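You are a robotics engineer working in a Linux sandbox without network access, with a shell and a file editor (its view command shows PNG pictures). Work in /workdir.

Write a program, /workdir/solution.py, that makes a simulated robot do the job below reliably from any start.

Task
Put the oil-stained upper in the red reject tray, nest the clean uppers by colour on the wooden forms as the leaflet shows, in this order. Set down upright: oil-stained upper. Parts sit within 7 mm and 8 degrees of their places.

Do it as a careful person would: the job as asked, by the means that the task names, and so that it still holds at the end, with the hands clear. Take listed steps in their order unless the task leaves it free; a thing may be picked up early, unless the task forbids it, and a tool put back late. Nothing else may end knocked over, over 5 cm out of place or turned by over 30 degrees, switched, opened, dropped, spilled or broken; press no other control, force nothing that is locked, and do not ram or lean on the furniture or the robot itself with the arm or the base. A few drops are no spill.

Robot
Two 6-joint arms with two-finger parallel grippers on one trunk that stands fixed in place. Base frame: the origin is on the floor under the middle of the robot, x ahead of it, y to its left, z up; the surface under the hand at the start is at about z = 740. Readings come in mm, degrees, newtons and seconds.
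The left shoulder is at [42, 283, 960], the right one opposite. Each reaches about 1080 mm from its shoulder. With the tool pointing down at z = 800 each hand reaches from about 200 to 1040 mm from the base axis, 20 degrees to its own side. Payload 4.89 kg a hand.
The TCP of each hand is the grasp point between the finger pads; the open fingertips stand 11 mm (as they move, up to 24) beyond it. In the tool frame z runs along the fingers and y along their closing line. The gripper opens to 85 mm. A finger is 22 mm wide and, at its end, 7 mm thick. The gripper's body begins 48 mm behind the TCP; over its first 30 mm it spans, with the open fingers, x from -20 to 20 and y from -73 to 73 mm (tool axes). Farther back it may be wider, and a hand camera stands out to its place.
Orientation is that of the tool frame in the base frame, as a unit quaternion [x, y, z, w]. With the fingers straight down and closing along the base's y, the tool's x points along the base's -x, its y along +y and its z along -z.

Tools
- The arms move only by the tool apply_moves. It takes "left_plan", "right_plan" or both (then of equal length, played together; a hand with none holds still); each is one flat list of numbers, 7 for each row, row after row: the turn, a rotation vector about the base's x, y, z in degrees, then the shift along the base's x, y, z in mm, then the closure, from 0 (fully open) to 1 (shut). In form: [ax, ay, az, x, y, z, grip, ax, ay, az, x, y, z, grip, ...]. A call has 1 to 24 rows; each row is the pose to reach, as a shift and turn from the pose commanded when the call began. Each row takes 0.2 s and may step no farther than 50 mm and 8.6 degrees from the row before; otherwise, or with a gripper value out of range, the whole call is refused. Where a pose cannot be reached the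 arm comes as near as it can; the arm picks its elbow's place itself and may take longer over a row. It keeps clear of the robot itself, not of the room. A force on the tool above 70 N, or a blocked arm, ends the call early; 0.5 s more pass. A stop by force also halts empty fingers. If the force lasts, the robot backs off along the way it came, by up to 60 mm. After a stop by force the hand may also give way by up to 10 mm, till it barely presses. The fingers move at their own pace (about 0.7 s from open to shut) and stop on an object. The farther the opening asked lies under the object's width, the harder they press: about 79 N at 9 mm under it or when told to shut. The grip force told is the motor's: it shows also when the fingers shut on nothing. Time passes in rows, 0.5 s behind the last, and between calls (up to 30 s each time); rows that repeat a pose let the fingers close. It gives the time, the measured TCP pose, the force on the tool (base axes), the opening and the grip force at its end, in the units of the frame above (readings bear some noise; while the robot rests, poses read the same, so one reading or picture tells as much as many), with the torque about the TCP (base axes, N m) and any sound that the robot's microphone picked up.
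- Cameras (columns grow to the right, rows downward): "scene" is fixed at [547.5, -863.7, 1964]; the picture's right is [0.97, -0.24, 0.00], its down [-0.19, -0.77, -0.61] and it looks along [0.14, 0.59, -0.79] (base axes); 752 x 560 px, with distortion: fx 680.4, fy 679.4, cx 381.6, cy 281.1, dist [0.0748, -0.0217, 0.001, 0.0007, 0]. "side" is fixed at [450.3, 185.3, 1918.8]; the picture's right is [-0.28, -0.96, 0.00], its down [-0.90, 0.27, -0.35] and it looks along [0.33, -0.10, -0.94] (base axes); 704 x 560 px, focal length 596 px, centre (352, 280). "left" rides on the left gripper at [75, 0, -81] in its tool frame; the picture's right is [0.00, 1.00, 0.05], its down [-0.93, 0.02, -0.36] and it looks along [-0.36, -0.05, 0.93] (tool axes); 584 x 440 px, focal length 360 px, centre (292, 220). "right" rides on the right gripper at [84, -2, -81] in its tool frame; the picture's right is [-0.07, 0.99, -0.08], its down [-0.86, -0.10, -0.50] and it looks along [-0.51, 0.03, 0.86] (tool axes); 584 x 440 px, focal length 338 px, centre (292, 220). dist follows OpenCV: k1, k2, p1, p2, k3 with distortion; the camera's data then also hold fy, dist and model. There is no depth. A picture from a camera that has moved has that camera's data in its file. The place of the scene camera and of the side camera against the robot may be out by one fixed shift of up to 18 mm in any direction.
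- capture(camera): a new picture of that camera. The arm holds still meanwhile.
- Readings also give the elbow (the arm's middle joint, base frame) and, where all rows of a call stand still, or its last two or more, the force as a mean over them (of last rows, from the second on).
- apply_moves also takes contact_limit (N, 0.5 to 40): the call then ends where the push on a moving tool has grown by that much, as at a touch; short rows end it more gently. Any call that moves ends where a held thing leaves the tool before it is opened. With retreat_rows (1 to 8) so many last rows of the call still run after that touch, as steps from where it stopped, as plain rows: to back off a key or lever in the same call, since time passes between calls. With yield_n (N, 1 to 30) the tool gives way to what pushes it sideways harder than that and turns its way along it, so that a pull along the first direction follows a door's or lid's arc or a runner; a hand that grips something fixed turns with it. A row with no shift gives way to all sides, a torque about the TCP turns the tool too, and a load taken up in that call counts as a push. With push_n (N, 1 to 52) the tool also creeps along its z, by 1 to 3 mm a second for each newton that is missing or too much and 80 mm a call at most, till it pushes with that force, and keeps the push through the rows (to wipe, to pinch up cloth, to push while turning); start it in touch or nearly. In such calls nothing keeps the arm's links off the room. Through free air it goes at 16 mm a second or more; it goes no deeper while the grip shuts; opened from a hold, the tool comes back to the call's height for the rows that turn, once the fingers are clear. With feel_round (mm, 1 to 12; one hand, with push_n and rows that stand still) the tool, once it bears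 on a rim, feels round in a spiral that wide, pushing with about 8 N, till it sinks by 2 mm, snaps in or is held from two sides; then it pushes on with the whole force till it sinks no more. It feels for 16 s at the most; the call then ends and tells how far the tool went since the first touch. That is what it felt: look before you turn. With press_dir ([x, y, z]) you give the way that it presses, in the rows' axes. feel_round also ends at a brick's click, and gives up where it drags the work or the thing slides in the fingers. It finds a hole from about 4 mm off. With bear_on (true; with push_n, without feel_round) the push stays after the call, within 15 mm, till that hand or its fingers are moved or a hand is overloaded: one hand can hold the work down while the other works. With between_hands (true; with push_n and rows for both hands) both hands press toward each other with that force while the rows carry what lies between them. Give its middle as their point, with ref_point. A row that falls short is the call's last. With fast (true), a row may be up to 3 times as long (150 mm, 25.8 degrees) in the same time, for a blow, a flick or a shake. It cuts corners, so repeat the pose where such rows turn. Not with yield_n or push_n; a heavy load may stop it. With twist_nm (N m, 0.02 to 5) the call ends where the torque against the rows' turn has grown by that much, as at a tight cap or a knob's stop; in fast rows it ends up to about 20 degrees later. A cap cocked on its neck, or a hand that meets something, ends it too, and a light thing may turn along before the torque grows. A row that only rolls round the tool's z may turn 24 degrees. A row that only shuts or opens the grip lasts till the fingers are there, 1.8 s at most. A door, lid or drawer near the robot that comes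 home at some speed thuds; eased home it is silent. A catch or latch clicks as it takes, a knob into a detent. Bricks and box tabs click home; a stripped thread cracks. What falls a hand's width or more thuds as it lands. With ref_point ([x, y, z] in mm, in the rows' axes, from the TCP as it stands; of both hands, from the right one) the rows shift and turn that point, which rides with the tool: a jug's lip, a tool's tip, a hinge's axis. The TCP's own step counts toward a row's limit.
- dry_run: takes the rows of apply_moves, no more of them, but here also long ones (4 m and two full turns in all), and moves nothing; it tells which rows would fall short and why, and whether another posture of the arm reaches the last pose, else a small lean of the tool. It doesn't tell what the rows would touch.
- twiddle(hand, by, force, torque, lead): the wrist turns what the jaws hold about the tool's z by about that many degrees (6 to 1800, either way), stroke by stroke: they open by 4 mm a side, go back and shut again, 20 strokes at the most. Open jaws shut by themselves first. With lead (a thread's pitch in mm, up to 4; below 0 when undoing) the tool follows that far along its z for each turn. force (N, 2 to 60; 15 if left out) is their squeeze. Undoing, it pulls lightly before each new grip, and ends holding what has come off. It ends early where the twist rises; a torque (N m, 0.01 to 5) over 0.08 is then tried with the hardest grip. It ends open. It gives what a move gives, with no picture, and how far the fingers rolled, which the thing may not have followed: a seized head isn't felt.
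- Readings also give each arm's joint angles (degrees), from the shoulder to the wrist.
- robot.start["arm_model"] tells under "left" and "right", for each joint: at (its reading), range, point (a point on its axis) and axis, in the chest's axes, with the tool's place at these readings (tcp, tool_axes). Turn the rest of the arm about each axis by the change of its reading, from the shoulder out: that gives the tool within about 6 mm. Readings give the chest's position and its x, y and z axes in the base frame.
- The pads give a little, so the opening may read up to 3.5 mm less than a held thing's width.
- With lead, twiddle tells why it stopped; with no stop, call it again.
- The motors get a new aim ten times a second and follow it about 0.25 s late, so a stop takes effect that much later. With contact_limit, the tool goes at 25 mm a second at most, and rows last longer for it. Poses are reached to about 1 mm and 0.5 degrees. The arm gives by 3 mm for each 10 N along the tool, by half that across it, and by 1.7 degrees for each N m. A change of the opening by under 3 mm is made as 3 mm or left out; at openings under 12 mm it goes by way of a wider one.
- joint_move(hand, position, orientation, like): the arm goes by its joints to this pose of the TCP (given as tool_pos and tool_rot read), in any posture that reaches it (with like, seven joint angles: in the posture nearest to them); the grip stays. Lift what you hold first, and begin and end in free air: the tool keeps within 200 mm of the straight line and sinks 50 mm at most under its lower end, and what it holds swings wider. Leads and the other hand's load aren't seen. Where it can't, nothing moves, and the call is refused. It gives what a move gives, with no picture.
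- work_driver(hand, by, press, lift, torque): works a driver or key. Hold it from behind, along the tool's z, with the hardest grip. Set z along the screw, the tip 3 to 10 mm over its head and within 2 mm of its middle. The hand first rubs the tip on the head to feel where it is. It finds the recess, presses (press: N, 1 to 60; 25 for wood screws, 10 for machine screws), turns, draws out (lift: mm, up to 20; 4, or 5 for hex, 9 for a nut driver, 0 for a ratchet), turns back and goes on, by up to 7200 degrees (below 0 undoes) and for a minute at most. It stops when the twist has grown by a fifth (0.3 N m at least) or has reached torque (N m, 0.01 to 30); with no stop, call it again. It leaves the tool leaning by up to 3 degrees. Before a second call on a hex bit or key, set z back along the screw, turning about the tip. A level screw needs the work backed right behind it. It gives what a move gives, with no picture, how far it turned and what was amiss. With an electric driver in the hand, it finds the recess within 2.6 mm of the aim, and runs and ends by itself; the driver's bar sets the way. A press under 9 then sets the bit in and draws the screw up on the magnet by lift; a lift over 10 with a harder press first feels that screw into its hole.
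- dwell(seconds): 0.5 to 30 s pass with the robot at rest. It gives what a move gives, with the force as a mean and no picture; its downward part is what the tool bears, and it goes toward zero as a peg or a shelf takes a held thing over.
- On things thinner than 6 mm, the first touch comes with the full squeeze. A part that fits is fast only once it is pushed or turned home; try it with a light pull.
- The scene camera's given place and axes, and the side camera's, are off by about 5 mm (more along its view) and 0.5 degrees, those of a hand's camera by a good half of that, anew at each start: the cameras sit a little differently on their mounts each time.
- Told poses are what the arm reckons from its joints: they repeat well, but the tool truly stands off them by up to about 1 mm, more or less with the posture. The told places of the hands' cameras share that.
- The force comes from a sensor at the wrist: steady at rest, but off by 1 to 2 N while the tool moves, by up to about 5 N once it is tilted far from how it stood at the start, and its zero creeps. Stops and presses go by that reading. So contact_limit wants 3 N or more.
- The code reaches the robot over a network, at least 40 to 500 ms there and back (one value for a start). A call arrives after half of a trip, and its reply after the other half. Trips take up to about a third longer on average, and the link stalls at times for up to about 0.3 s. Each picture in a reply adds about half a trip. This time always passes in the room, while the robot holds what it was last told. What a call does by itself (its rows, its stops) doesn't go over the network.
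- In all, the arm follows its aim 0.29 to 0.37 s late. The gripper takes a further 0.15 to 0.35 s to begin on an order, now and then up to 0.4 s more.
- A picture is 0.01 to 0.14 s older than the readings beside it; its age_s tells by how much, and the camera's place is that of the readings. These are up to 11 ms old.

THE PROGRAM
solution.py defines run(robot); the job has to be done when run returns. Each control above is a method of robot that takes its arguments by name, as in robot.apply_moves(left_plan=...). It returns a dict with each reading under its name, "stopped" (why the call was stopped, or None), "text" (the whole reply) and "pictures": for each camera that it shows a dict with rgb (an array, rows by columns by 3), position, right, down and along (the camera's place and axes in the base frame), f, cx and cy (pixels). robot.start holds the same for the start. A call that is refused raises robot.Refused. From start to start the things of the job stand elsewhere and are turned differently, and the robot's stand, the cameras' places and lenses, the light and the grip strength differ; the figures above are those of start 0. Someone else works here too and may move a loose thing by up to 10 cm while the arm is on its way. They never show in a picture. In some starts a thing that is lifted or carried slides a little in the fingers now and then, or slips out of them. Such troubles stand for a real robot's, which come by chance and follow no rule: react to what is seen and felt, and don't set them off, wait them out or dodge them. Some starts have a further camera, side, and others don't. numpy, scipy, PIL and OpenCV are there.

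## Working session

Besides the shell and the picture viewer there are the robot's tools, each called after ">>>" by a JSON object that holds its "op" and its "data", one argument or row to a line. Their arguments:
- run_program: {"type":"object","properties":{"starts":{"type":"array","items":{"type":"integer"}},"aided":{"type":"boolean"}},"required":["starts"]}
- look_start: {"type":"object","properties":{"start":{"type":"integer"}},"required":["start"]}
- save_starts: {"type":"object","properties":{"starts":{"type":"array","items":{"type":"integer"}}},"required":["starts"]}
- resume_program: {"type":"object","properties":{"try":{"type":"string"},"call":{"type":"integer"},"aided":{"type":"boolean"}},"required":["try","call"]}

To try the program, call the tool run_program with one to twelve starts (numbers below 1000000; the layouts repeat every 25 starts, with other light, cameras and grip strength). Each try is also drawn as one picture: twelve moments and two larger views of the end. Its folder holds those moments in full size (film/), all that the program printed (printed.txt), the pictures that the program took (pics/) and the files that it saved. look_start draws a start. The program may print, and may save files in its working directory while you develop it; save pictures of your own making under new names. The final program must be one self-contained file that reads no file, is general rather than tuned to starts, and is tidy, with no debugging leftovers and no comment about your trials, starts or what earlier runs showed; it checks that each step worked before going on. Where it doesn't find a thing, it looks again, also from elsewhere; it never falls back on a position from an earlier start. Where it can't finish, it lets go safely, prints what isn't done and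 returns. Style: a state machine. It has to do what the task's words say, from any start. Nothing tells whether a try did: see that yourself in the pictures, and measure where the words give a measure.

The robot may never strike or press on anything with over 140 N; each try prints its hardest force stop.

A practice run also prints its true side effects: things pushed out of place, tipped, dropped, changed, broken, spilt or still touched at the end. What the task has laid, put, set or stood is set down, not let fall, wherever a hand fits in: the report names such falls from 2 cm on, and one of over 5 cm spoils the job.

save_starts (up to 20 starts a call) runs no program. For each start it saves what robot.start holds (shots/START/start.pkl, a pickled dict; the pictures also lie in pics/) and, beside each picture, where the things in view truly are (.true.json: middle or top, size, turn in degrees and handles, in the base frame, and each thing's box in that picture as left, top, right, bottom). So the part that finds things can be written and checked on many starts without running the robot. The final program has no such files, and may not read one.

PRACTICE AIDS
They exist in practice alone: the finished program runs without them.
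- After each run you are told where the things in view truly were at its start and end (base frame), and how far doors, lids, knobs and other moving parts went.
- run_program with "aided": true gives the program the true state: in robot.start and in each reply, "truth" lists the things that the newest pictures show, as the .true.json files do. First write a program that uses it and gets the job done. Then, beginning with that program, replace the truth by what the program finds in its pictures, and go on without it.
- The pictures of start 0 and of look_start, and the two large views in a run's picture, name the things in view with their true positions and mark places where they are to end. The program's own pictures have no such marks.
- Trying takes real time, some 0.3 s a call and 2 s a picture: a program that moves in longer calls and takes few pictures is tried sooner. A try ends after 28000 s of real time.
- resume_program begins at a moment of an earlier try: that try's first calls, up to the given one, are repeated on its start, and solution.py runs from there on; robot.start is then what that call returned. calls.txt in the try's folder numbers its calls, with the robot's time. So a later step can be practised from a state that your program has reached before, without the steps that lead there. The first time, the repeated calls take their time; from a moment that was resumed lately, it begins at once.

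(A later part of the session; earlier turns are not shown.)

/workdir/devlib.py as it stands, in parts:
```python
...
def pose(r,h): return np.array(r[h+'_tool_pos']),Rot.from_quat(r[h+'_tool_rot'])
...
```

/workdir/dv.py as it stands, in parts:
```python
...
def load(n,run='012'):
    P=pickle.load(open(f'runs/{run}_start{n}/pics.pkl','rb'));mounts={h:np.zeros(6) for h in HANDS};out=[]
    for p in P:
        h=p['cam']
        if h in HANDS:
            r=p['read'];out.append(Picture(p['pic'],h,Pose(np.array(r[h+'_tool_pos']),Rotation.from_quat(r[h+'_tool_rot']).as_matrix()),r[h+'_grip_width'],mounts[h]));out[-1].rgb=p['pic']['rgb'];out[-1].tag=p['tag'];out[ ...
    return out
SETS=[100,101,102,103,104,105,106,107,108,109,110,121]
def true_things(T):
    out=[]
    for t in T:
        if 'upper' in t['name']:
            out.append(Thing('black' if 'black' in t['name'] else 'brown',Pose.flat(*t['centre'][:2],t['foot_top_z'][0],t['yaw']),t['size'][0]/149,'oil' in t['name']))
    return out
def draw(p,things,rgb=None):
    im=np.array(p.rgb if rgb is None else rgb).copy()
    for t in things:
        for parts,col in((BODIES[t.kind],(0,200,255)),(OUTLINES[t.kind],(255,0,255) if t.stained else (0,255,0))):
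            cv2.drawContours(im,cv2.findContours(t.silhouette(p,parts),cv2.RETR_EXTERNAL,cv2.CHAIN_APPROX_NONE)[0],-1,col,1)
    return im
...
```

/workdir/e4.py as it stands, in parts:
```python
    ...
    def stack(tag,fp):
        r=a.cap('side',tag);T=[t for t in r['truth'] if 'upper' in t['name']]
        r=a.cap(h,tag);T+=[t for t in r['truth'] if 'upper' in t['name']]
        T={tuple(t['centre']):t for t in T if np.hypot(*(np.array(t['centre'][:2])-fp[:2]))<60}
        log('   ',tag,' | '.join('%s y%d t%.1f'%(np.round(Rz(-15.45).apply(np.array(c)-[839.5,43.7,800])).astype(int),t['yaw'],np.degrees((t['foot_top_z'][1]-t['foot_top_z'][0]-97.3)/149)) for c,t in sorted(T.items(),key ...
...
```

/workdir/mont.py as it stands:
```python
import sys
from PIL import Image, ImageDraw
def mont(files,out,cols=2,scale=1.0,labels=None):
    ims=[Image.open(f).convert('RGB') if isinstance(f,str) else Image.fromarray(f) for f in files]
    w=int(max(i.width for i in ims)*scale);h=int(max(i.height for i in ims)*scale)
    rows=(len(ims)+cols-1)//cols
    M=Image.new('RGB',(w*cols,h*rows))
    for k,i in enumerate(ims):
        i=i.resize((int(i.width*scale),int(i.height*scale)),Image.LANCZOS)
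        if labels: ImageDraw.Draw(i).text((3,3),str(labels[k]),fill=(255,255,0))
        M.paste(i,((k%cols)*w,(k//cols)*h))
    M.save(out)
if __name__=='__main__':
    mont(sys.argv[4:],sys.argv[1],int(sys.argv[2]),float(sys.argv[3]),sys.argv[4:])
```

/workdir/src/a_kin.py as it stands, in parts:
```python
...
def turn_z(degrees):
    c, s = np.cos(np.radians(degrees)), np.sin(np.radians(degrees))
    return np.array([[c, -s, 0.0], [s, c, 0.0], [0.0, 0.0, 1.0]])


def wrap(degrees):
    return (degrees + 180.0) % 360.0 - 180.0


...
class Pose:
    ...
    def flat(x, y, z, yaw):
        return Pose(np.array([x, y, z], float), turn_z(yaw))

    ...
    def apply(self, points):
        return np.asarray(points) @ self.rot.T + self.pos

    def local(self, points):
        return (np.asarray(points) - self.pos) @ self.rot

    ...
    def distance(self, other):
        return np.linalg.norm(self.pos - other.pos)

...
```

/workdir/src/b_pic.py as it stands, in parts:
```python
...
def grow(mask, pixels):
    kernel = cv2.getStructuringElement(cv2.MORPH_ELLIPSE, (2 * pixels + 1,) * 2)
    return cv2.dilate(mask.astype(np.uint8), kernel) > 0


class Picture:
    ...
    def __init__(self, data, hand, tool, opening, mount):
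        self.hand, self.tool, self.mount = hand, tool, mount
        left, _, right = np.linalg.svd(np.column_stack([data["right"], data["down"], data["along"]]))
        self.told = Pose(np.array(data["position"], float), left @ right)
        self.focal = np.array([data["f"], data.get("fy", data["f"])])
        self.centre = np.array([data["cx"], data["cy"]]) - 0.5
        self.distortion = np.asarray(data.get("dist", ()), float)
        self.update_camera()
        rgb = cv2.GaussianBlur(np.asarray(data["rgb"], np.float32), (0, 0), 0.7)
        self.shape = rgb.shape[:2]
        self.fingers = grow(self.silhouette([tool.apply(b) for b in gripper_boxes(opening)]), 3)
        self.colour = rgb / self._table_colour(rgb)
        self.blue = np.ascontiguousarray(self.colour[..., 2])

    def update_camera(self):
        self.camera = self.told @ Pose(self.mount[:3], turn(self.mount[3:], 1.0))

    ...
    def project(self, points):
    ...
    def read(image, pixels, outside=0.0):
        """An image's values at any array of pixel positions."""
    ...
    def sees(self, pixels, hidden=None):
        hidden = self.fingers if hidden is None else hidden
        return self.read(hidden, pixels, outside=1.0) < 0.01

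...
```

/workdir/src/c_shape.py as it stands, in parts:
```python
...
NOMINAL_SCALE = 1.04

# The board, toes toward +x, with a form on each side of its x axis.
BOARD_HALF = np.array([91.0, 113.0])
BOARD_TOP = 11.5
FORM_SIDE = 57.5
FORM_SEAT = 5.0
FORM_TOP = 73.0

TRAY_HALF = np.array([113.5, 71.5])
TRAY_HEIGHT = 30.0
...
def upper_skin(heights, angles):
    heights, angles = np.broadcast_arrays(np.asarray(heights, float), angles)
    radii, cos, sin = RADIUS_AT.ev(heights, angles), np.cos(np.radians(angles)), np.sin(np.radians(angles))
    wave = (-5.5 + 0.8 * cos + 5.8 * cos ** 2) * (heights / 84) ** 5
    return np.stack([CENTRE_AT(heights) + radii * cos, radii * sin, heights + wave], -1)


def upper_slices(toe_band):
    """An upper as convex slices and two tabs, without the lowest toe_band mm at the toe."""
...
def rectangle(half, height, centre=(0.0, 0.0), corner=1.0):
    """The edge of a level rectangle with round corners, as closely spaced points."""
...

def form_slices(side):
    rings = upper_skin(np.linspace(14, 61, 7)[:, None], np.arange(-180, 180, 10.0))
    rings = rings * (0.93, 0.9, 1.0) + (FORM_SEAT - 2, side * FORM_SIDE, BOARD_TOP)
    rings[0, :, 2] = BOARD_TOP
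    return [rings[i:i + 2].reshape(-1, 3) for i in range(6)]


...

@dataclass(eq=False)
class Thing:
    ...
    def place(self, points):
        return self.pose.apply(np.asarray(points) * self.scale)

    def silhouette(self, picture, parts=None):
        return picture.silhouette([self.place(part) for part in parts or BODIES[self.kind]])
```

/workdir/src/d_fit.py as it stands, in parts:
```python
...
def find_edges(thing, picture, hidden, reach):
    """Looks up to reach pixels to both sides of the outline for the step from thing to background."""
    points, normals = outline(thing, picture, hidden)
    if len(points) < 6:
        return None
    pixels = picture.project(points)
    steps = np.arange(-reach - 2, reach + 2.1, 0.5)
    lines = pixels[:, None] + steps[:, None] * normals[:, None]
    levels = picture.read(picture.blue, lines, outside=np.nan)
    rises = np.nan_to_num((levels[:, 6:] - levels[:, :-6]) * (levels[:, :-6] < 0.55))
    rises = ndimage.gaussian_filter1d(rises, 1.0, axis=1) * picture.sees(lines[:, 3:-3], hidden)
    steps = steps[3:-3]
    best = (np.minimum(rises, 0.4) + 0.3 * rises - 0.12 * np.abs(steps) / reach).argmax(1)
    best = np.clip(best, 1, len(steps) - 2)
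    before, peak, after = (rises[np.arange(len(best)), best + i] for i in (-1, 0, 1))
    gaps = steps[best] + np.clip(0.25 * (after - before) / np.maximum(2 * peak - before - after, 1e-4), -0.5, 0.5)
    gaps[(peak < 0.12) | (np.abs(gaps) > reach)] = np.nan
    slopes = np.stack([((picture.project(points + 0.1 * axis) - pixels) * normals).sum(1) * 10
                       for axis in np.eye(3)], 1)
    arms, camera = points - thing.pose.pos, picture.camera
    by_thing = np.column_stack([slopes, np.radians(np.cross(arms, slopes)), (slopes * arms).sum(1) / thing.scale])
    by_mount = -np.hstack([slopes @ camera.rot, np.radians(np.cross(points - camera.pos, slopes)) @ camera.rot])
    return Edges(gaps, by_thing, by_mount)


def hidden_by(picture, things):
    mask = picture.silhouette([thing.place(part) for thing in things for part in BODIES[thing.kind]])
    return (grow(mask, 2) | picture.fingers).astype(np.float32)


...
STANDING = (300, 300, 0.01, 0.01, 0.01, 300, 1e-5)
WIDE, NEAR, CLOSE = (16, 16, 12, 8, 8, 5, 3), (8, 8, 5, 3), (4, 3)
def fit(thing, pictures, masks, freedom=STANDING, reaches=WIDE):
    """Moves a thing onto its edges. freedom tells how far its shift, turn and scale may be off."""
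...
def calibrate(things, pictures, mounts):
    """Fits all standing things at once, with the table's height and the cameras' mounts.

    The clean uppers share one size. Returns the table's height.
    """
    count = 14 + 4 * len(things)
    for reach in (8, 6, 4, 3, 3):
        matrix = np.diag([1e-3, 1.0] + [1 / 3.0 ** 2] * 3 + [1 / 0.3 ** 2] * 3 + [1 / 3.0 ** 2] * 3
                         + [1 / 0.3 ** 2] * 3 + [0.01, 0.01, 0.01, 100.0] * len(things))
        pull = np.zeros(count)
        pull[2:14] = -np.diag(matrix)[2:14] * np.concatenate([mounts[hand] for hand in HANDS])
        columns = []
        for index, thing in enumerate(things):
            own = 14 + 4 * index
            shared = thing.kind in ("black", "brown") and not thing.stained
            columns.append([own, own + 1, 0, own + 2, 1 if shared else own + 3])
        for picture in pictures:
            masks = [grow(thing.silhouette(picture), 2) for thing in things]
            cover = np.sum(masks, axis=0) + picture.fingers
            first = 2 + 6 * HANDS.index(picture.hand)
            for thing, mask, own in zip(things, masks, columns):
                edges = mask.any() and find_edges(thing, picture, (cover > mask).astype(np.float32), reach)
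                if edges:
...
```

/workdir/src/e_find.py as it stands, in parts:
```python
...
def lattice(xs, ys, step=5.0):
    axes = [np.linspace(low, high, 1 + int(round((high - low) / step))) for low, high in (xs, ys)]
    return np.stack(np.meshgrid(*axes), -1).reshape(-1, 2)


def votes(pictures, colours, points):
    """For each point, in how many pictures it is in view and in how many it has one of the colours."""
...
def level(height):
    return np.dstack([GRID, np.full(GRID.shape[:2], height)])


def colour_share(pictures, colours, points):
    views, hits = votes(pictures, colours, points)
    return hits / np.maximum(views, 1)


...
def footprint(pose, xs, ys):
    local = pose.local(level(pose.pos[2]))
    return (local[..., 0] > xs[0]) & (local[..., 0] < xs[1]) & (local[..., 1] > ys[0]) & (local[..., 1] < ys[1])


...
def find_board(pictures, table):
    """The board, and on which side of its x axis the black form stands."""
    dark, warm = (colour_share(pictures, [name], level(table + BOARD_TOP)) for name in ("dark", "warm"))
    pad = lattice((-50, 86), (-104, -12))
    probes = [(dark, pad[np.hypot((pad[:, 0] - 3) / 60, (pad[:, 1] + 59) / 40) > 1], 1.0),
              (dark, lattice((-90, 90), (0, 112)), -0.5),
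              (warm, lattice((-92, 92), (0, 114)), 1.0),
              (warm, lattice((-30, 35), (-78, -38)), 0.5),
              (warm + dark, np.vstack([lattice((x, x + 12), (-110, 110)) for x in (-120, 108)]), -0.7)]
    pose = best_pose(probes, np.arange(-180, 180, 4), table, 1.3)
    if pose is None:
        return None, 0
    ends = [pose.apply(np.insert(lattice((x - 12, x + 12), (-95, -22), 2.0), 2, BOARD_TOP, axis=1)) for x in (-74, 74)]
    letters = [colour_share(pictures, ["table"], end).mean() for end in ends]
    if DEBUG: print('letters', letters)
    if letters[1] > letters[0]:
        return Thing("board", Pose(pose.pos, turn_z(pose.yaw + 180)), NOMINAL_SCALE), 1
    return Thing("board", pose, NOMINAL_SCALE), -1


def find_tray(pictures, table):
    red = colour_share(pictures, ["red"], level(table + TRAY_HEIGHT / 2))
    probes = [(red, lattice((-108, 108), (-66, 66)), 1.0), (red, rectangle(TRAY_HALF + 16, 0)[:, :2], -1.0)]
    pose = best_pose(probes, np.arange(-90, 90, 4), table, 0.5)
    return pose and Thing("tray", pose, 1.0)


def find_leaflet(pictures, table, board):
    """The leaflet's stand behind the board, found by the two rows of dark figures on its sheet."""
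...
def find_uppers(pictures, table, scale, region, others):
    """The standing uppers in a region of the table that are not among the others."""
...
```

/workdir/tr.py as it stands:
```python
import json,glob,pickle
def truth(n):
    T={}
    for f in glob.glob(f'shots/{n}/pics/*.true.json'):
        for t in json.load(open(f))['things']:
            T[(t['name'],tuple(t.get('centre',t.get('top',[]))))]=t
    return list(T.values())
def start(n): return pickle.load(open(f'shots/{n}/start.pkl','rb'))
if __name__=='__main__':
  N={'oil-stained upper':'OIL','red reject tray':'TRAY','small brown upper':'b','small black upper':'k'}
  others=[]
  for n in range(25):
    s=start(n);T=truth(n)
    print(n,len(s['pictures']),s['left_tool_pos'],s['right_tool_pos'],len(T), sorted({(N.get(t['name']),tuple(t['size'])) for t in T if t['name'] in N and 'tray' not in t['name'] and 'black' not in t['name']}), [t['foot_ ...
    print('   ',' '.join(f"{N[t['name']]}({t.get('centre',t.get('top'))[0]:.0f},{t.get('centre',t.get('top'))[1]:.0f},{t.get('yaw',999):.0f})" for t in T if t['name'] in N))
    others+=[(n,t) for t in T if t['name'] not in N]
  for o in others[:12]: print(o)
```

View /tmp/a.png

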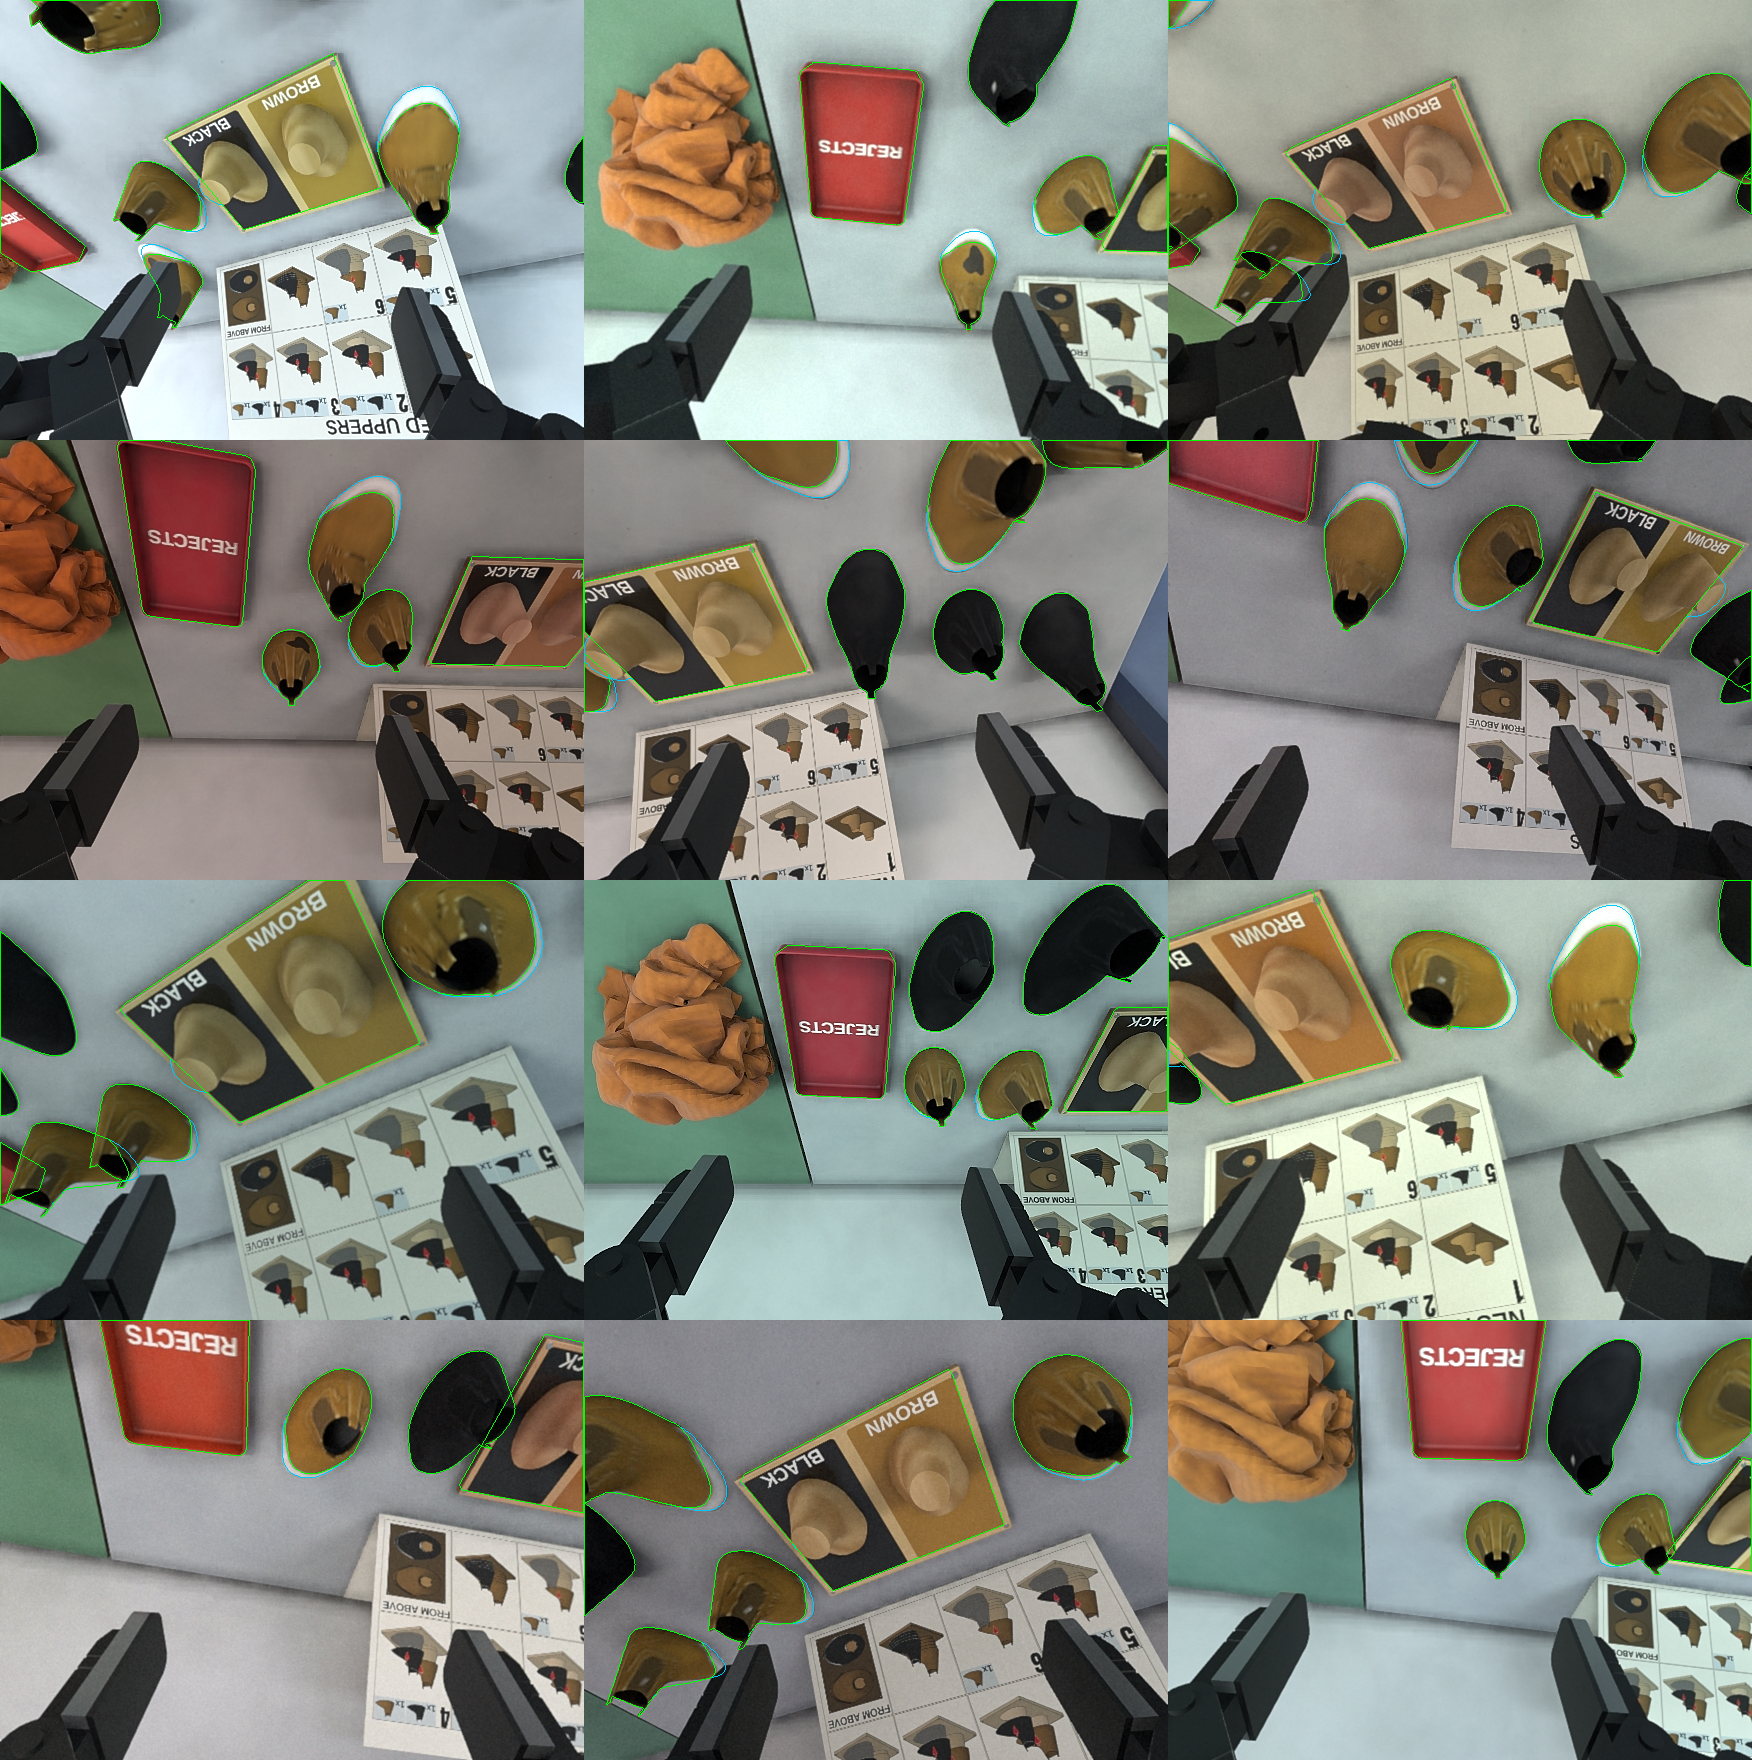

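```bash
cd /workdir && cat > t6.py <<'EOF'
import dv
from dv import *
R={}
for n in SETS:
    P=load(n);z=740.
    b,side=find_board(P,z);t=find_tray(P,z)
    U=[u for u in true_things(P[0].truth+P[4].truth+P[9].truth)][:0] or true_things(tr.truth(n%25))
    M={'left':P[0].mount,'right':P[5].mount}
    z0=U[0].pose.pos[2];b.pose=Pose.flat(*b.pose.pos[:2],z0,b.pose.yaw);t.pose=Pose.flat(*t.pose.pos[:2],z0,t.pose.yaw)
    U0=[replace(u) for u in U]
    dv.OUTLINES['board']=[np.zeros((3,3))]
    z=calibrate(U+[b],P,M)
    s=[u for u in U if u.stained][0];s0=[u for u in U0 if u.stained][0]
    print(n,round(z-z0,1),'stained',s0.pose.local(s.pose.pos),round(wrap(s.pose.yaw-s0.pose.yaw),1),round(s.scale/s0.scale,3),'clean',np.mean([u0.pose.local(u.pose.pos) for u,u0 in zip(U,U0) if not u.stained],0))
    R[n]=dict(M=M,z=z,U=[(u.kind,u.pose.pos,u.pose.yaw,u.scale,u.stained) for u in U],b=(b.pose.pos,b.pose.yaw),z0=z0)
pickle.dump(R,open('/tmp/cal.pkl','wb'))
EOF
python3 t6.py
cat >> dv.py <<'EOF'
def loadcal(n):
    c=pickle.load(open('/tmp/cal.pkl','rb'))[n];P=load(n)
    for p in P:p.mount[:]=c['M'][p.hand];p.update_camera()
    return P,c['z'],[Thing(k,Pose.flat(*p,y),s,st) for k,p,y,s,st in c['U']],Pose.flat(*c['b'][0],c['b'][1])
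EOF
cat > t7.py <<'EOF'
from dv import *
ims=[]
for n in SETS[:6]:
    P,z,U,b=loadcal(n);s=[u.scale for u in U if not u.stained][0]
    for h in(11.5,73*s):
        A,B=np.meshgrid(np.arange(120,-120,-.6),np.arange(140,-140,-.6),indexing='ij');W=b.apply(np.stack([A,B,A*0+h],-1));C=[]
        for p in P:
            if np.linalg.norm(p.camera.pos-b.pos)>520:continue
            u=p.project(W);c=p.read(p.colour,u);c[~p.sees(u)]=np.nan;C.append(c)
        ims.append(np.clip(np.nan_to_num(np.nanmean(C,0))*190,0,255).astype(np.uint8))
mont(ims,'/tmp/a.png',4,1)
EOF
python3 t7.py 2>/dev/null
```

```text
100 0.0 stained [-4.17  0.74  0.01] -3.2 0.989 clean [-0.36 -0.81  0.01]
101 0.6 stained [-3.84 -0.53  0.6 ] -4.8 1.003 clean [-0.53 -0.46  0.6 ]
102 -1.6 stained [-2.81 -0.75 -1.59] -2.8 1.001 clean [-0.3  -0.29 -1.59]
103 2.5 stained [-2.66  0.15  2.54] -3.0 1.003 clean [-0.83 -1.11  2.54]
104 2.7 stained [-2.84 -0.7   2.74] -3.7 0.992 clean [-0.61 -0.59  2.74]
105 1.5 stained [-2.2   0.75  1.5 ] -3.1 1.001 clean [-0.37 -0.49  1.5 ]
106 0.6 stained [-1.8   1.04  0.62] -2.9 0.998 clean [-0.31 -0.27  0.62]
107 1.1 stained [-3.08  0.37  1.11] -4.2 1.007 clean [-0.33 -0.69  1.11]
108 0.9 stained [-3.61  1.9   0.9 ] -2.5 0.988 clean [-0.25 -0.54  0.9 ]
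109 1.9 stained [-2.88  2.68  1.89] -3.0 1.0 clean [-0.    0.24  1.89]
110 -0.2 stained [-3.49  2.3  -0.2 ] -2.2 0.997 clean [-0.22 -0.26 -0.2 ]
121 -0.5 stained [-1.31  0.23 -0.45] -1.3 0.996 clean [-0.21 -0.55 -0.45]
```

View /tmp/a.png

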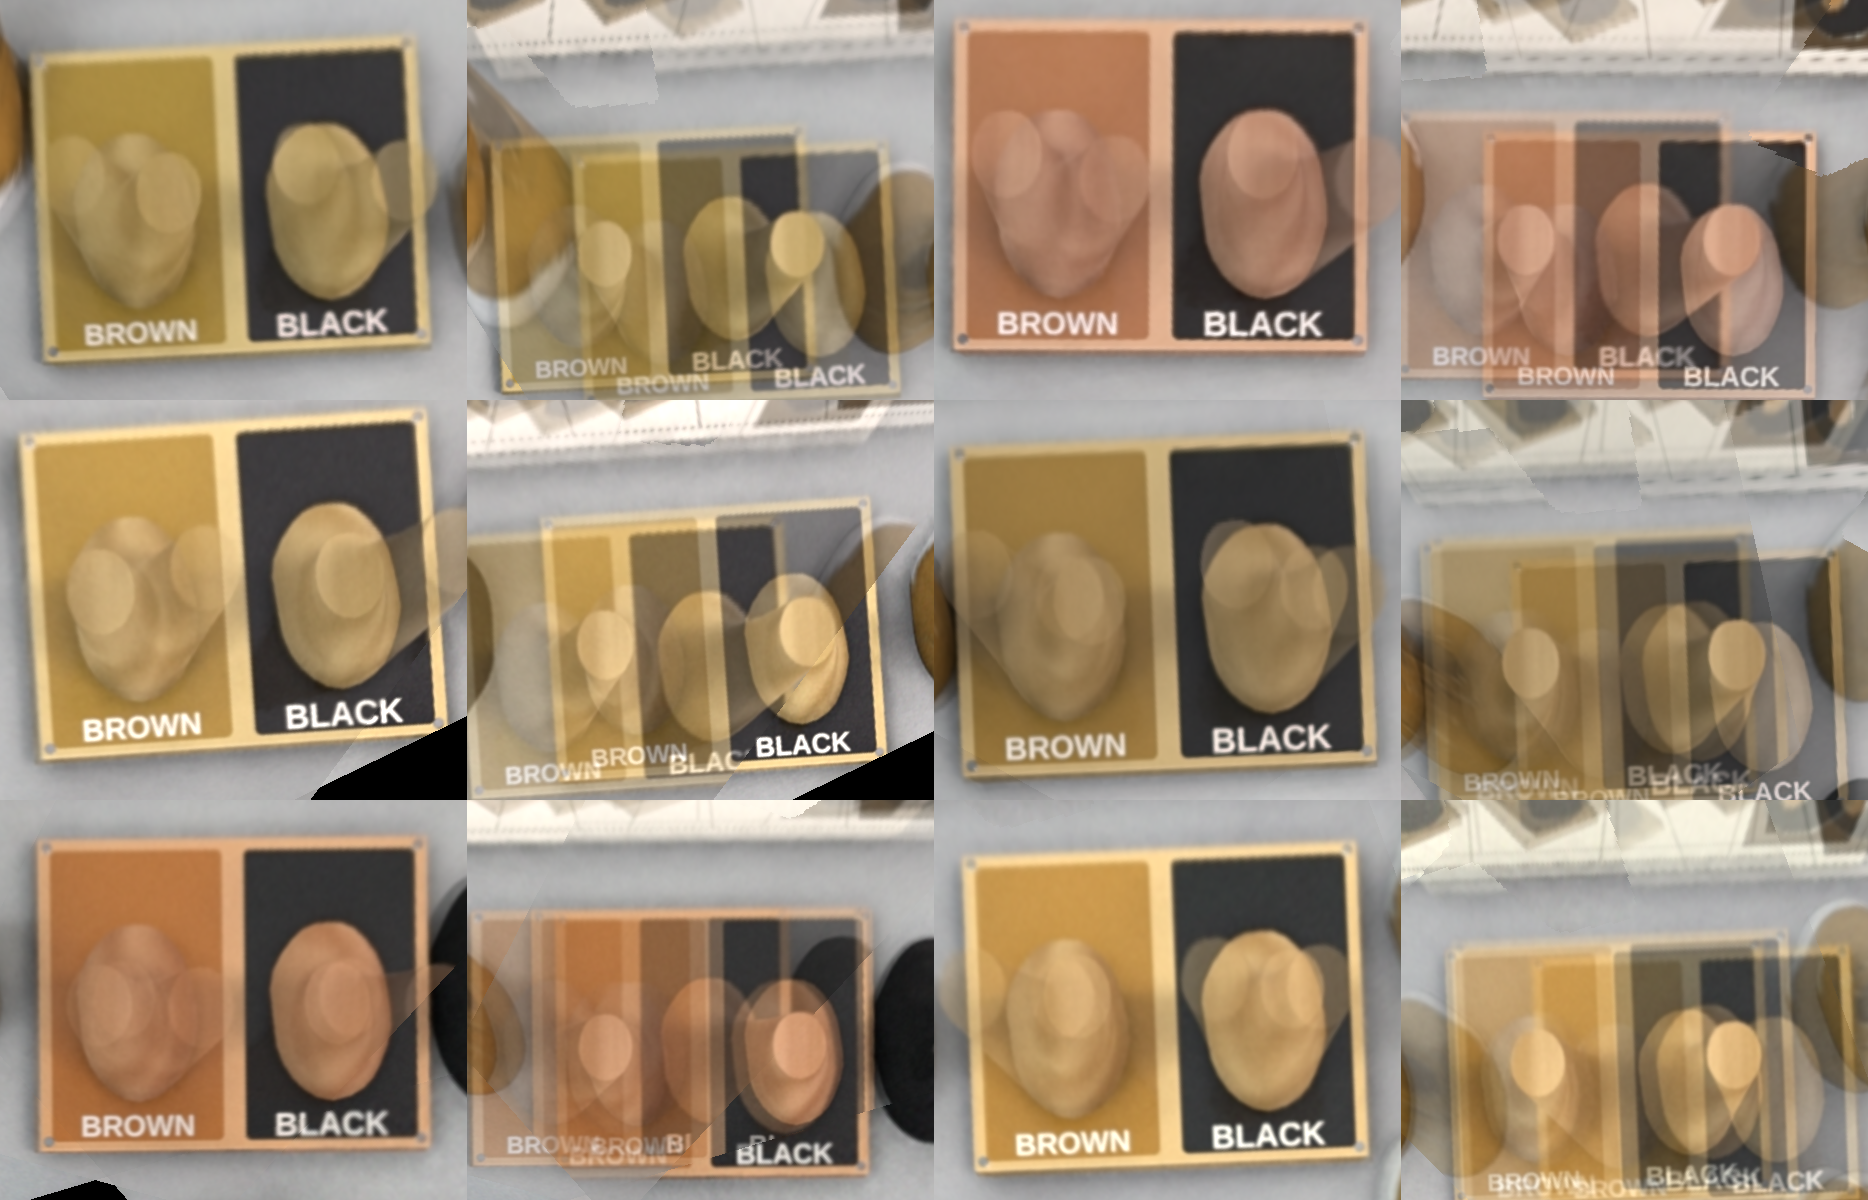

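```bash
cd /workdir && cat > t8.py <<'EOF'
from dv import *
from scipy.optimize import least_squares
def edge(P,b,pts,nrm,h,ch,sign,w=5):
    t=np.arange(-w,w+.01,.25);L=pts[:,None]+t[None,:,None]*nrm[:,None];W=b.apply(np.concatenate([L,L[...,:1]*0+h],-1));out=[]
    for p in P:
        if np.linalg.norm(p.camera.pos-b.pos)>520:continue
        u=p.project(W);g=ndimage.gaussian_filter1d(p.read(p.colour[...,ch],u),2,axis=1,order=1)*sign
        o=t[g.argmax(1)];o[~p.sees(u).all(1)|(g.max(1)<.008)]=np.nan;out.append(o)
    return np.nanmedian(out,0)
rows=[]
for n in SETS:
    P,z,U,b=loadcal(n);s=[u.scale for u in U if not u.stained][0]
    B=np.array([-85,85,-107,-7.])*s
    for it in range(5):
        w=9 if it<2 else 3;r=[]
        ys=np.linspace(B[2]+12,B[3]-8,12);xs=np.concatenate([np.linspace(-70,-40,8),np.linspace(45,72,8)])
        for k in range(4):
            pts=np.stack([ys*0+B[k],ys],1) if k<2 else np.stack([xs,xs*0+B[k]],1);nr=np.array([[-1,0],[1,0],[0,-1],[0,1.]])[k]
            o=edge(P,b,pts,np.tile(nr,(len(pts),1)),11.5,0,1,w if k else min(w,4 if it>0 else 9))
            r.append((pts,o*nr.sum()))
        def f(x):
            return np.nan_to_num(np.concatenate([o-x[k]-np.radians(x[4])*(-p[:,1] if k<2 else p[:,0]) for k,(p,o) in enumerate(r)]))
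        x=least_squares(f,np.zeros(5),loss='cauchy',f_scale=.7).x;B+=x[:4];b=Pose(b.pos,turn_z(b.yaw+x[4]))
    xs=np.linspace(50,75,10)
    i=B[3]+14+np.nanmedian(-edge(P,b,np.stack([xs,xs*0+B[3]+14],1),np.tile([0,-1.],(10,1)),11.5,2,1,4))
    o=i+B[3]-B[2]+np.nanmedian(edge(P,b,np.stack([xs,xs*0+i+B[3]-B[2]],1),np.tile([0,1.],(10,1)),11.5,2,1,2.5))
    c=np.array([(B[0]+B[1])/2,(B[2]+B[3])/2]);a=np.radians(np.arange(0,360,10));d=np.stack([np.cos(a),np.sin(a)],1);E=d*[53*s,36*s]+c+[-4,0]
    nr=d/[53,36];nr/=np.linalg.norm(nr,axis=1)[:,None];E=E+nr*edge(P,b,E,nr,12.5,0,-1,6)[:,None]-c
    print(n,'s %.3f len %.1f wid %.1f gap %.1f brown wid %.1f  form x %.1f %.1f y %.1f %.1f'%(s,B[1]-B[0],B[3]-B[2],i-B[3],o-i,np.nanmin(E[:,0]),np.nanmax(E[:,0]),np.nanmin(E[:,1]),np.nanmax(E[:,1])),'yaw %.2f'%b.yaw,b.apply([c[0],(i+B[3])/2,0]))
    rows.append((s,B[1]-B[0],B[3]-B[2],i-B[3],np.nanmin(E[:,0]),np.nanmax(E[:,0])))
rows=np.array(rows)
for k in range(1,6):print(np.polyfit(rows[:,0]-1,rows[:,k],1))
EOF
python3 t8.py 2>/dev/null; for r in 006_start0 007_start0 008_start0; do echo $r; ls runs/$r; done; grep -h "upper" runs/008_start0/printed.txt | tail -30
```

```text
100 s 0.996 len 172.3 wid 101.6 gap 13.1 brown wid 101.9  form x -62.2 43.6 y -36.1 35.6 yaw 14.84 [840.09  44.03 740.01]
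101 s 1.070 len 185.1 wid 109.3 gap 14.0 brown wid 109.5  form x -65.2 47.5 y -37.4 38.6 yaw 11.84 [847.93 -18.28 738.6 ]
102 s 1.053 len 194.3 wid 107.9 gap 13.6 brown wid 107.9  form x -60.9 50.2 y -37.8 38.1 yaw -8.08 [ 795.35 -127.3   734.41]
103 s 1.076 len 184.7 wid 109.5 gap 14.2 brown wid 109.5  form x -66.3 47.7 y -40.1 38.7 yaw 14.30 [824.68  56.03 751.54]
104 s 1.008 len 174.0 wid 102.7 gap 13.2 brown wid 102.9  form x -62.8 44.2 y -35.6 36.0 yaw 0.66 [771.28 -90.24 734.74]
105 s 1.022 len 176.3 wid 104.2 gap 13.2 brown wid 104.4  form x -63.6 44.9 y -37.2 36.8 yaw 6.34 [829.79  73.09 748.5 ]
106 s 1.047 len 181.0 wid 106.7 gap 14.1 brown wid 107.2  form x -64.9 48.7 y -39.7 37.6 yaw 2.07 [921.36  38.17 741.62]
107 s 1.041 len 179.7 wid 106.2 gap 13.5 brown wid 106.4  form x -64.4 48.1 y -37.4 37.2 yaw -8.21 [ 880.36 -187.41  747.11]
108 s 0.988 len 171.1 wid 100.6 gap 13.4 brown wid 101.4  form x -56.2 53.6 y -35.7 36.3 yaw 3.68 [814.57 129.67 731.9 ]
109 s 1.023 len 176.5 wid 104.6 gap 13.1 brown wid 104.8  form x -63.7 44.9 y -36.3 37.1 yaw -0.33 [774.18  37.88 732.89]
110 s 1.060 len 183.0 wid 108.0 gap 14.0 brown wid 108.3  form x -65.5 46.7 y -40.3 38.1 yaw -8.60 [ 740.34 -183.3   743.8 ]
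121 s 1.042 len 179.8 wid 106.3 gap 13.6 brown wid 106.4  form x -64.6 45.7 y -39.8 40.1 yaw -13.92 [850.14 -18.61 748.55]
[190.14 173.07]
[103.15 101.98]
[11.92 13.18]
[-69.39 -60.9 ]
[ 7.51 46.87]
006_start0
calls.txt
film
film.png
log.txt
pics
pics.pkl
printed.txt
solution.py
007_start0
calls.txt
film
film.png
log.txt
pics
pics.pkl
printed.txt
solution.py
008_start0
calls.txt
film
film.png
log.txt
pics
pics.pkl
printed.txt
solution.py
```

```bash
cd /workdir && python3 - <<'EOF'
s=open('src/c_shape.py').read()
s=s.replace('''# The board, toes toward +x, with a form on each side of its x axis.
BOARD_HALF = np.array([91.0, 113.0])
BOARD_TOP = 11.5
FORM_SIDE = 57.5
FORM_SEAT = 5.0
FORM_TOP = 73.0
''','''# The board is made to the uppers' size. It bears two pads, the black one toward -y, and a form on each.
BOARD_HALF = np.array([92.5, 114.5])
BOARD_TOP = 11.5
PAD_HALF = np.array([86.5, 51.0])
PAD_CENTRES = {"black": -57.6, "brown": 57.6}
SEAT_AHEAD = 4.5
''')
a=s.index('def form_slices');b=s.index('@dataclass(eq=False)')
s=s[:a]+'''def form_slices():
    """A form, in the frame of the first upper that sits on it."""
    rings = upper_skin(np.linspace(24, 62, 7)[:, None], np.arange(-180, 180, 10.0)) * (0.96, 0.96, 1.0)
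    rings[0, :, 2] = 0.0
    return [rings[i:i + 2].reshape(-1, 3) for i in range(6)]


WHOLE_UPPER = upper_slices(0.0)
TRAY_SHELL = [np.vstack([rectangle(TRAY_HALF - 4, 0.0, corner=10), rectangle(TRAY_HALF, TRAY_HEIGHT, corner=12)])]
BODIES = {"black": WHOLE_UPPER, "brown": WHOLE_UPPER, "tray": TRAY_SHELL, "form": form_slices(),
          "board": [np.vstack([rectangle(BOARD_HALF, 0.0), rectangle(BOARD_HALF, BOARD_TOP)])]}
# What stands out dark against its surroundings, and in which colour channel.
OUTLINES = {"black": WHOLE_UPPER, "brown": upper_slices(10.8), "tray": TRAY_SHELL,
            "board": [rectangle(PAD_HALF, BOARD_TOP, (0.0, PAD_CENTRES["black"]), 3.0)]}
EDGE_CHANNELS = {"black": 2, "brown": 2, "tray": 2, "board": 0}


'''+s[b:]
open('src/c_shape.py','w').write(s)
s=open('src/b_pic.py').read()
s=s.replace("        self.blue = np.ascontiguousarray(self.colour[..., 2])\n","")
open('src/b_pic.py','w').write(s)
s=open('src/d_fit.py').read()
s=s.replace("picture.read(picture.blue, lines, outside=np.nan)","picture.read(picture.colour, lines, outside=np.nan)[..., EDGE_CHANNELS[thing.kind]]")
s=s.replace('''shared = thing.kind in ("black", "brown") and not thing.stained''','''shared = thing.kind != "tray" and not thing.stained''')
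s=s.replace("The clean uppers share one size.","The board and the clean uppers share one size.")
open('src/d_fit.py','w').write(s)
s=open('src/e_find.py').read()
a=s.index('    if pose is None:\n        return None, 0');b=s.index('def find_tray')
s=s[:a]+'''    return pose and Thing("board", pose, NOMINAL_SCALE)


def find_forms(pictures, board):
    """The two forms by colour. Their heels point to the lettered end of the board."""
    ends = [np.insert(lattice((x - 10, x + 10), (-95, -22), 2.0), 2, BOARD_TOP, axis=1) for x in (-74, 74)]
    letters = [colour_share(pictures, ["table"], board.place(end)).mean() for end in ends]
    toes = 1 if letters[0] > letters[1] else -1
    return {colour: Thing("form", Pose(board.place((toes * SEAT_AHEAD, side, BOARD_TOP)),
                                       turn_z(board.pose.yaw + 90 * (1 - toes))), board.scale)
            for colour, side in PAD_CENTRES.items()}


'''+s[b:]
s=s.replace('''    """The board, and on which side of its x axis the black form stands."""\n''','')
s+='''def stain_share(upper, pictures, others):
    """The share of an upper's plain leather that looks soaked, and the share of it that was in view."""
    heights, angles = np.meshgrid(np.arange(14.0, 45, 2), np.arange(-180.0, 180, 4))
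    plain = (heights < 29) | (np.abs(angles) < 45)
    heights, angles = heights[plain], angles[plain]
    skin = upper_skin(heights, angles)
    normals = np.cross(upper_skin(heights, angles + 1) - skin, upper_skin(heights + 1, angles) - skin)
    normals = normals / np.linalg.norm(normals, axis=1, keepdims=True) @ upper.pose.rot.T
    points, views, soaked = upper.place(skin), np.zeros(len(skin)), np.zeros(len(skin))
    for picture in pictures:
        rays, pixels = picture.camera.pos - points, picture.project(points)
        facing = (rays * normals).sum(1) > 0.3 * np.linalg.norm(rays, axis=1)
        neck = picture.silhouette([upper.place(part) for part in WHOLE_UPPER[7:]])
        nearer = [thing for thing in others
                  if picture.camera.distance(thing.pose) < picture.camera.distance(upper.pose) + 40]
        seen = facing & picture.sees(pixels, np.maximum(hidden_by(picture, nearer), grow(neck, 2)))
        if seen.sum() > 60:
            colours = picture.read(picture.colour, pixels)
            warmth = colours[:, 0] - colours[:, 2]
            views += seen
            soaked += seen & (warmth < 0.45 * np.percentile(warmth[seen], 70)) & (colours[:, 2] < 0.5)
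    return np.mean(soaked > 0.6 * views), np.mean(views > 0)


'''
open('src/e_find.py','w').write(s)
EOF
cat > t5.py <<'EOF'
import dv
from dv import *
import time,sys
dv.DEBUG=len(sys.argv)>2
ims=[]
for n in eval(sys.argv[1]):
    P=load(n);z=740.;print('==',n);t0=time.time()
    b=find_board(P,z);t=find_tray(P,z)
    views,hits=votes(P,['table'],level(z))
    region=ndimage.uniform_filter((hits>0.5).astype(float),33)>.25
    region&=~footprint(b.pose,(-110,110),(-135,135))&~footprint(t.pose,(-120,120),(-80,80))
    U=find_uppers(P,z,NOMINAL_SCALE,region,[b,t])
    M={'left':P[0].mount,'right':P[5].mount};t1=time.time()
    m=fit(b,P,[hidden_by(p,U) for p in P],STANDING,WIDE);z=calibrate(U+[b,t],P,M)
    F=list(find_forms(P,b).values())
    S=[(stain_share(u,P,[v for v in U+F if v is not u]),u) for u in U if u.kind=='brown'];S.sort(key=lambda x:-x[0][0]);S[0][1].stained=True
    z=calibrate(U+[b,t],P,M);l=find_leaflet(P,z,b)
    T=true_things(tr.truth(n%25));ts=[u.scale for u in T if not u.stained][0]
    print('time %.1f %.1f'%(t1-t0,time.time()-t1),'dz %.1f'%(z-T[0].pose.pos[2]),'scale %.3f true %.3f'%(b.scale,ts),b.pose.pos,round(b.pose.yaw,2),m,fit(replace(b),P,[hidden_by(p,U+F) for p in P],STANDING,CLOSE))
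    print(np.array([x[0] for x in S]).T.round(2).tolist(),S[0][1].pose.distance([u for u in T if u.stained][0].pose).round())
    ims+=[draw(P[i],U+[b,t]+F) for i in(4,9)]
mont(ims[:6],'/tmp/a.png',3,1)
EOF
sed -i 's/(OUTLINES\[t.kind\],(255/(OUTLINES.get(t.kind),(255/' dv.py
python3 t5.py SETS 2>&1 | grep -v Warn
```

```text
== 100
time 7.0 3.9 dz -0.5 scale 0.996 true 1.000 [840.31  43.87 739.46] 14.9 Match(share=0.4633781763826607, points=669) Match(share=0.8953687821612349, points=583)
[[0.11, 0.01, 0.0, 0.0, 0.0, 0.0], [0.81, 0.92, 0.61, 0.88, 0.93, 0.98]] 5.0
== 101
time 5.3 2.9 dz 0.5 scale 1.069 true 1.074 [847.46 -18.15 738.5 ] 11.91 Match(share=0.5617198335644937, points=721) Match(share=0.9295081967213115, points=610)
[[0.08, 0.02, 0.0, 0.0, 0.0, 0.0], [0.6, 0.87, 0.92, 1.0, 1.0, 0.98]] 4.0
== 102
time 5.2 3.0 dz -2.0 scale 1.053 true 1.054 [ 800.69 -128.46  734.02] -8.17 Match(share=0.5615835777126099, points=682) Match(share=0.9511784511784511, points=594)
[[0.16, 0.03, 0.01, 0.0, 0.0, 0.0], [0.99, 0.82, 0.74, 1.0, 1.0, 1.0]] 4.0
== 103
time 5.6 2.7 dz 2.0 scale 1.075 true 1.074 [825.04  56.1  751.  ] 14.23 Match(share=0.2246469833119384, points=779) Match(share=0.9505813953488372, points=688)
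[[0.16, 0.0, 0.0, 0.0, 0.0, 0.0], [0.92, 0.93, 0.65, 0.89, 0.61, 0.54]] 3.0
== 104
time 5.3 3.0 dz 2.1 scale 1.007 true 1.007 [771.33 -90.37 734.08] 0.59 Match(share=0.4528985507246377, points=552) Match(share=0.9444444444444444, points=504)
[[0.14, 0.01, 0.0, 0.0, 0.0, 0.0], [0.97, 0.95, 1.0, 0.98, 1.0, 0.86]] 4.0
== 105
time 5.3 3.4 dz 1.3 scale 1.020 true 1.020 [829.71  72.98 748.31] 6.31 Match(share=0.45187165775401067, points=748) Match(share=0.897239263803681, points=652)
[[0.18, 0.0, 0.0, 0.0, 0.0, 0.0], [0.59, 0.71, 0.98, 0.98, 0.95, 0.63]] 3.0
== 106
time 5.7 3.2 dz 0.3 scale 1.046 true 1.047 [921.57  38.2  741.33] 2.11 Match(share=0.4837133550488599, points=614) Match(share=0.8348294434470377, points=557)
[[0.16, 0.0, 0.0, 0.0, 0.0, 0.0], [1.0, 0.69, 1.0, 0.92, 0.87, 0.58]] 2.0
== 107
time 6.5 3.3 dz 0.7 scale 1.041 true 1.040 [ 880.27 -187.51  746.75] -8.22 Match(share=0.5245098039215687, points=612) Match(share=0.9109090909090909, points=550)
[[0.15, 0.0, 0.0, 0.0, 0.0, 0.0], [0.96, 0.94, 1.0, 0.87, 0.28, 0.9]] 3.0
== 108
time 6.0 3.1 dz -0.7 scale 0.988 true 0.993 [828.1  130.75 730.31] 3.63 Match(share=0.34620505992010653, points=751) Match(share=0.862992125984252, points=635)
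[[0.11, 0.0, 0.0, 0.0, 0.0, 0.0], [0.88, 0.83, 0.89, 0.79, 0.86, 0.99]] 5.0
== 109
time 5.6 3.0 dz 0.9 scale 1.023 true 1.020 [774.41  38.25 731.94] -0.43 Match(share=0.37268847795163584, points=703) Match(share=0.9753086419753086, points=648)
[[0.16, 0.0, 0.0, 0.0, 0.0, 0.0], [0.99, 0.84, 0.8, 0.7, 0.97, 0.97]] 4.0
== 110
time 4.8 2.9 dz -0.9 scale 1.060 true 1.060 [ 739.91 -183.31  743.13] -8.58 Match(share=0.6459731543624161, points=596) Match(share=0.9335863377609108, points=527)
[[0.09, 0.02, 0.0, 0.0, 0.0, 0.0], [0.77, 0.72, 0.62, 0.99, 0.83, 0.6]] 4.0
== 121
time 6.1 3.5 dz -0.1 scale 1.040 true 1.040 [850.03 -18.66 748.93] -13.93 Match(share=0.45662847790507366, points=611) Match(share=0.8933823529411765, points=544)
[[0.15, 0.01, 0.0, 0.0, 0.0, 0.0], [0.98, 0.8, 1.0, 0.89, 1.0, 0.56]] 1.0
```

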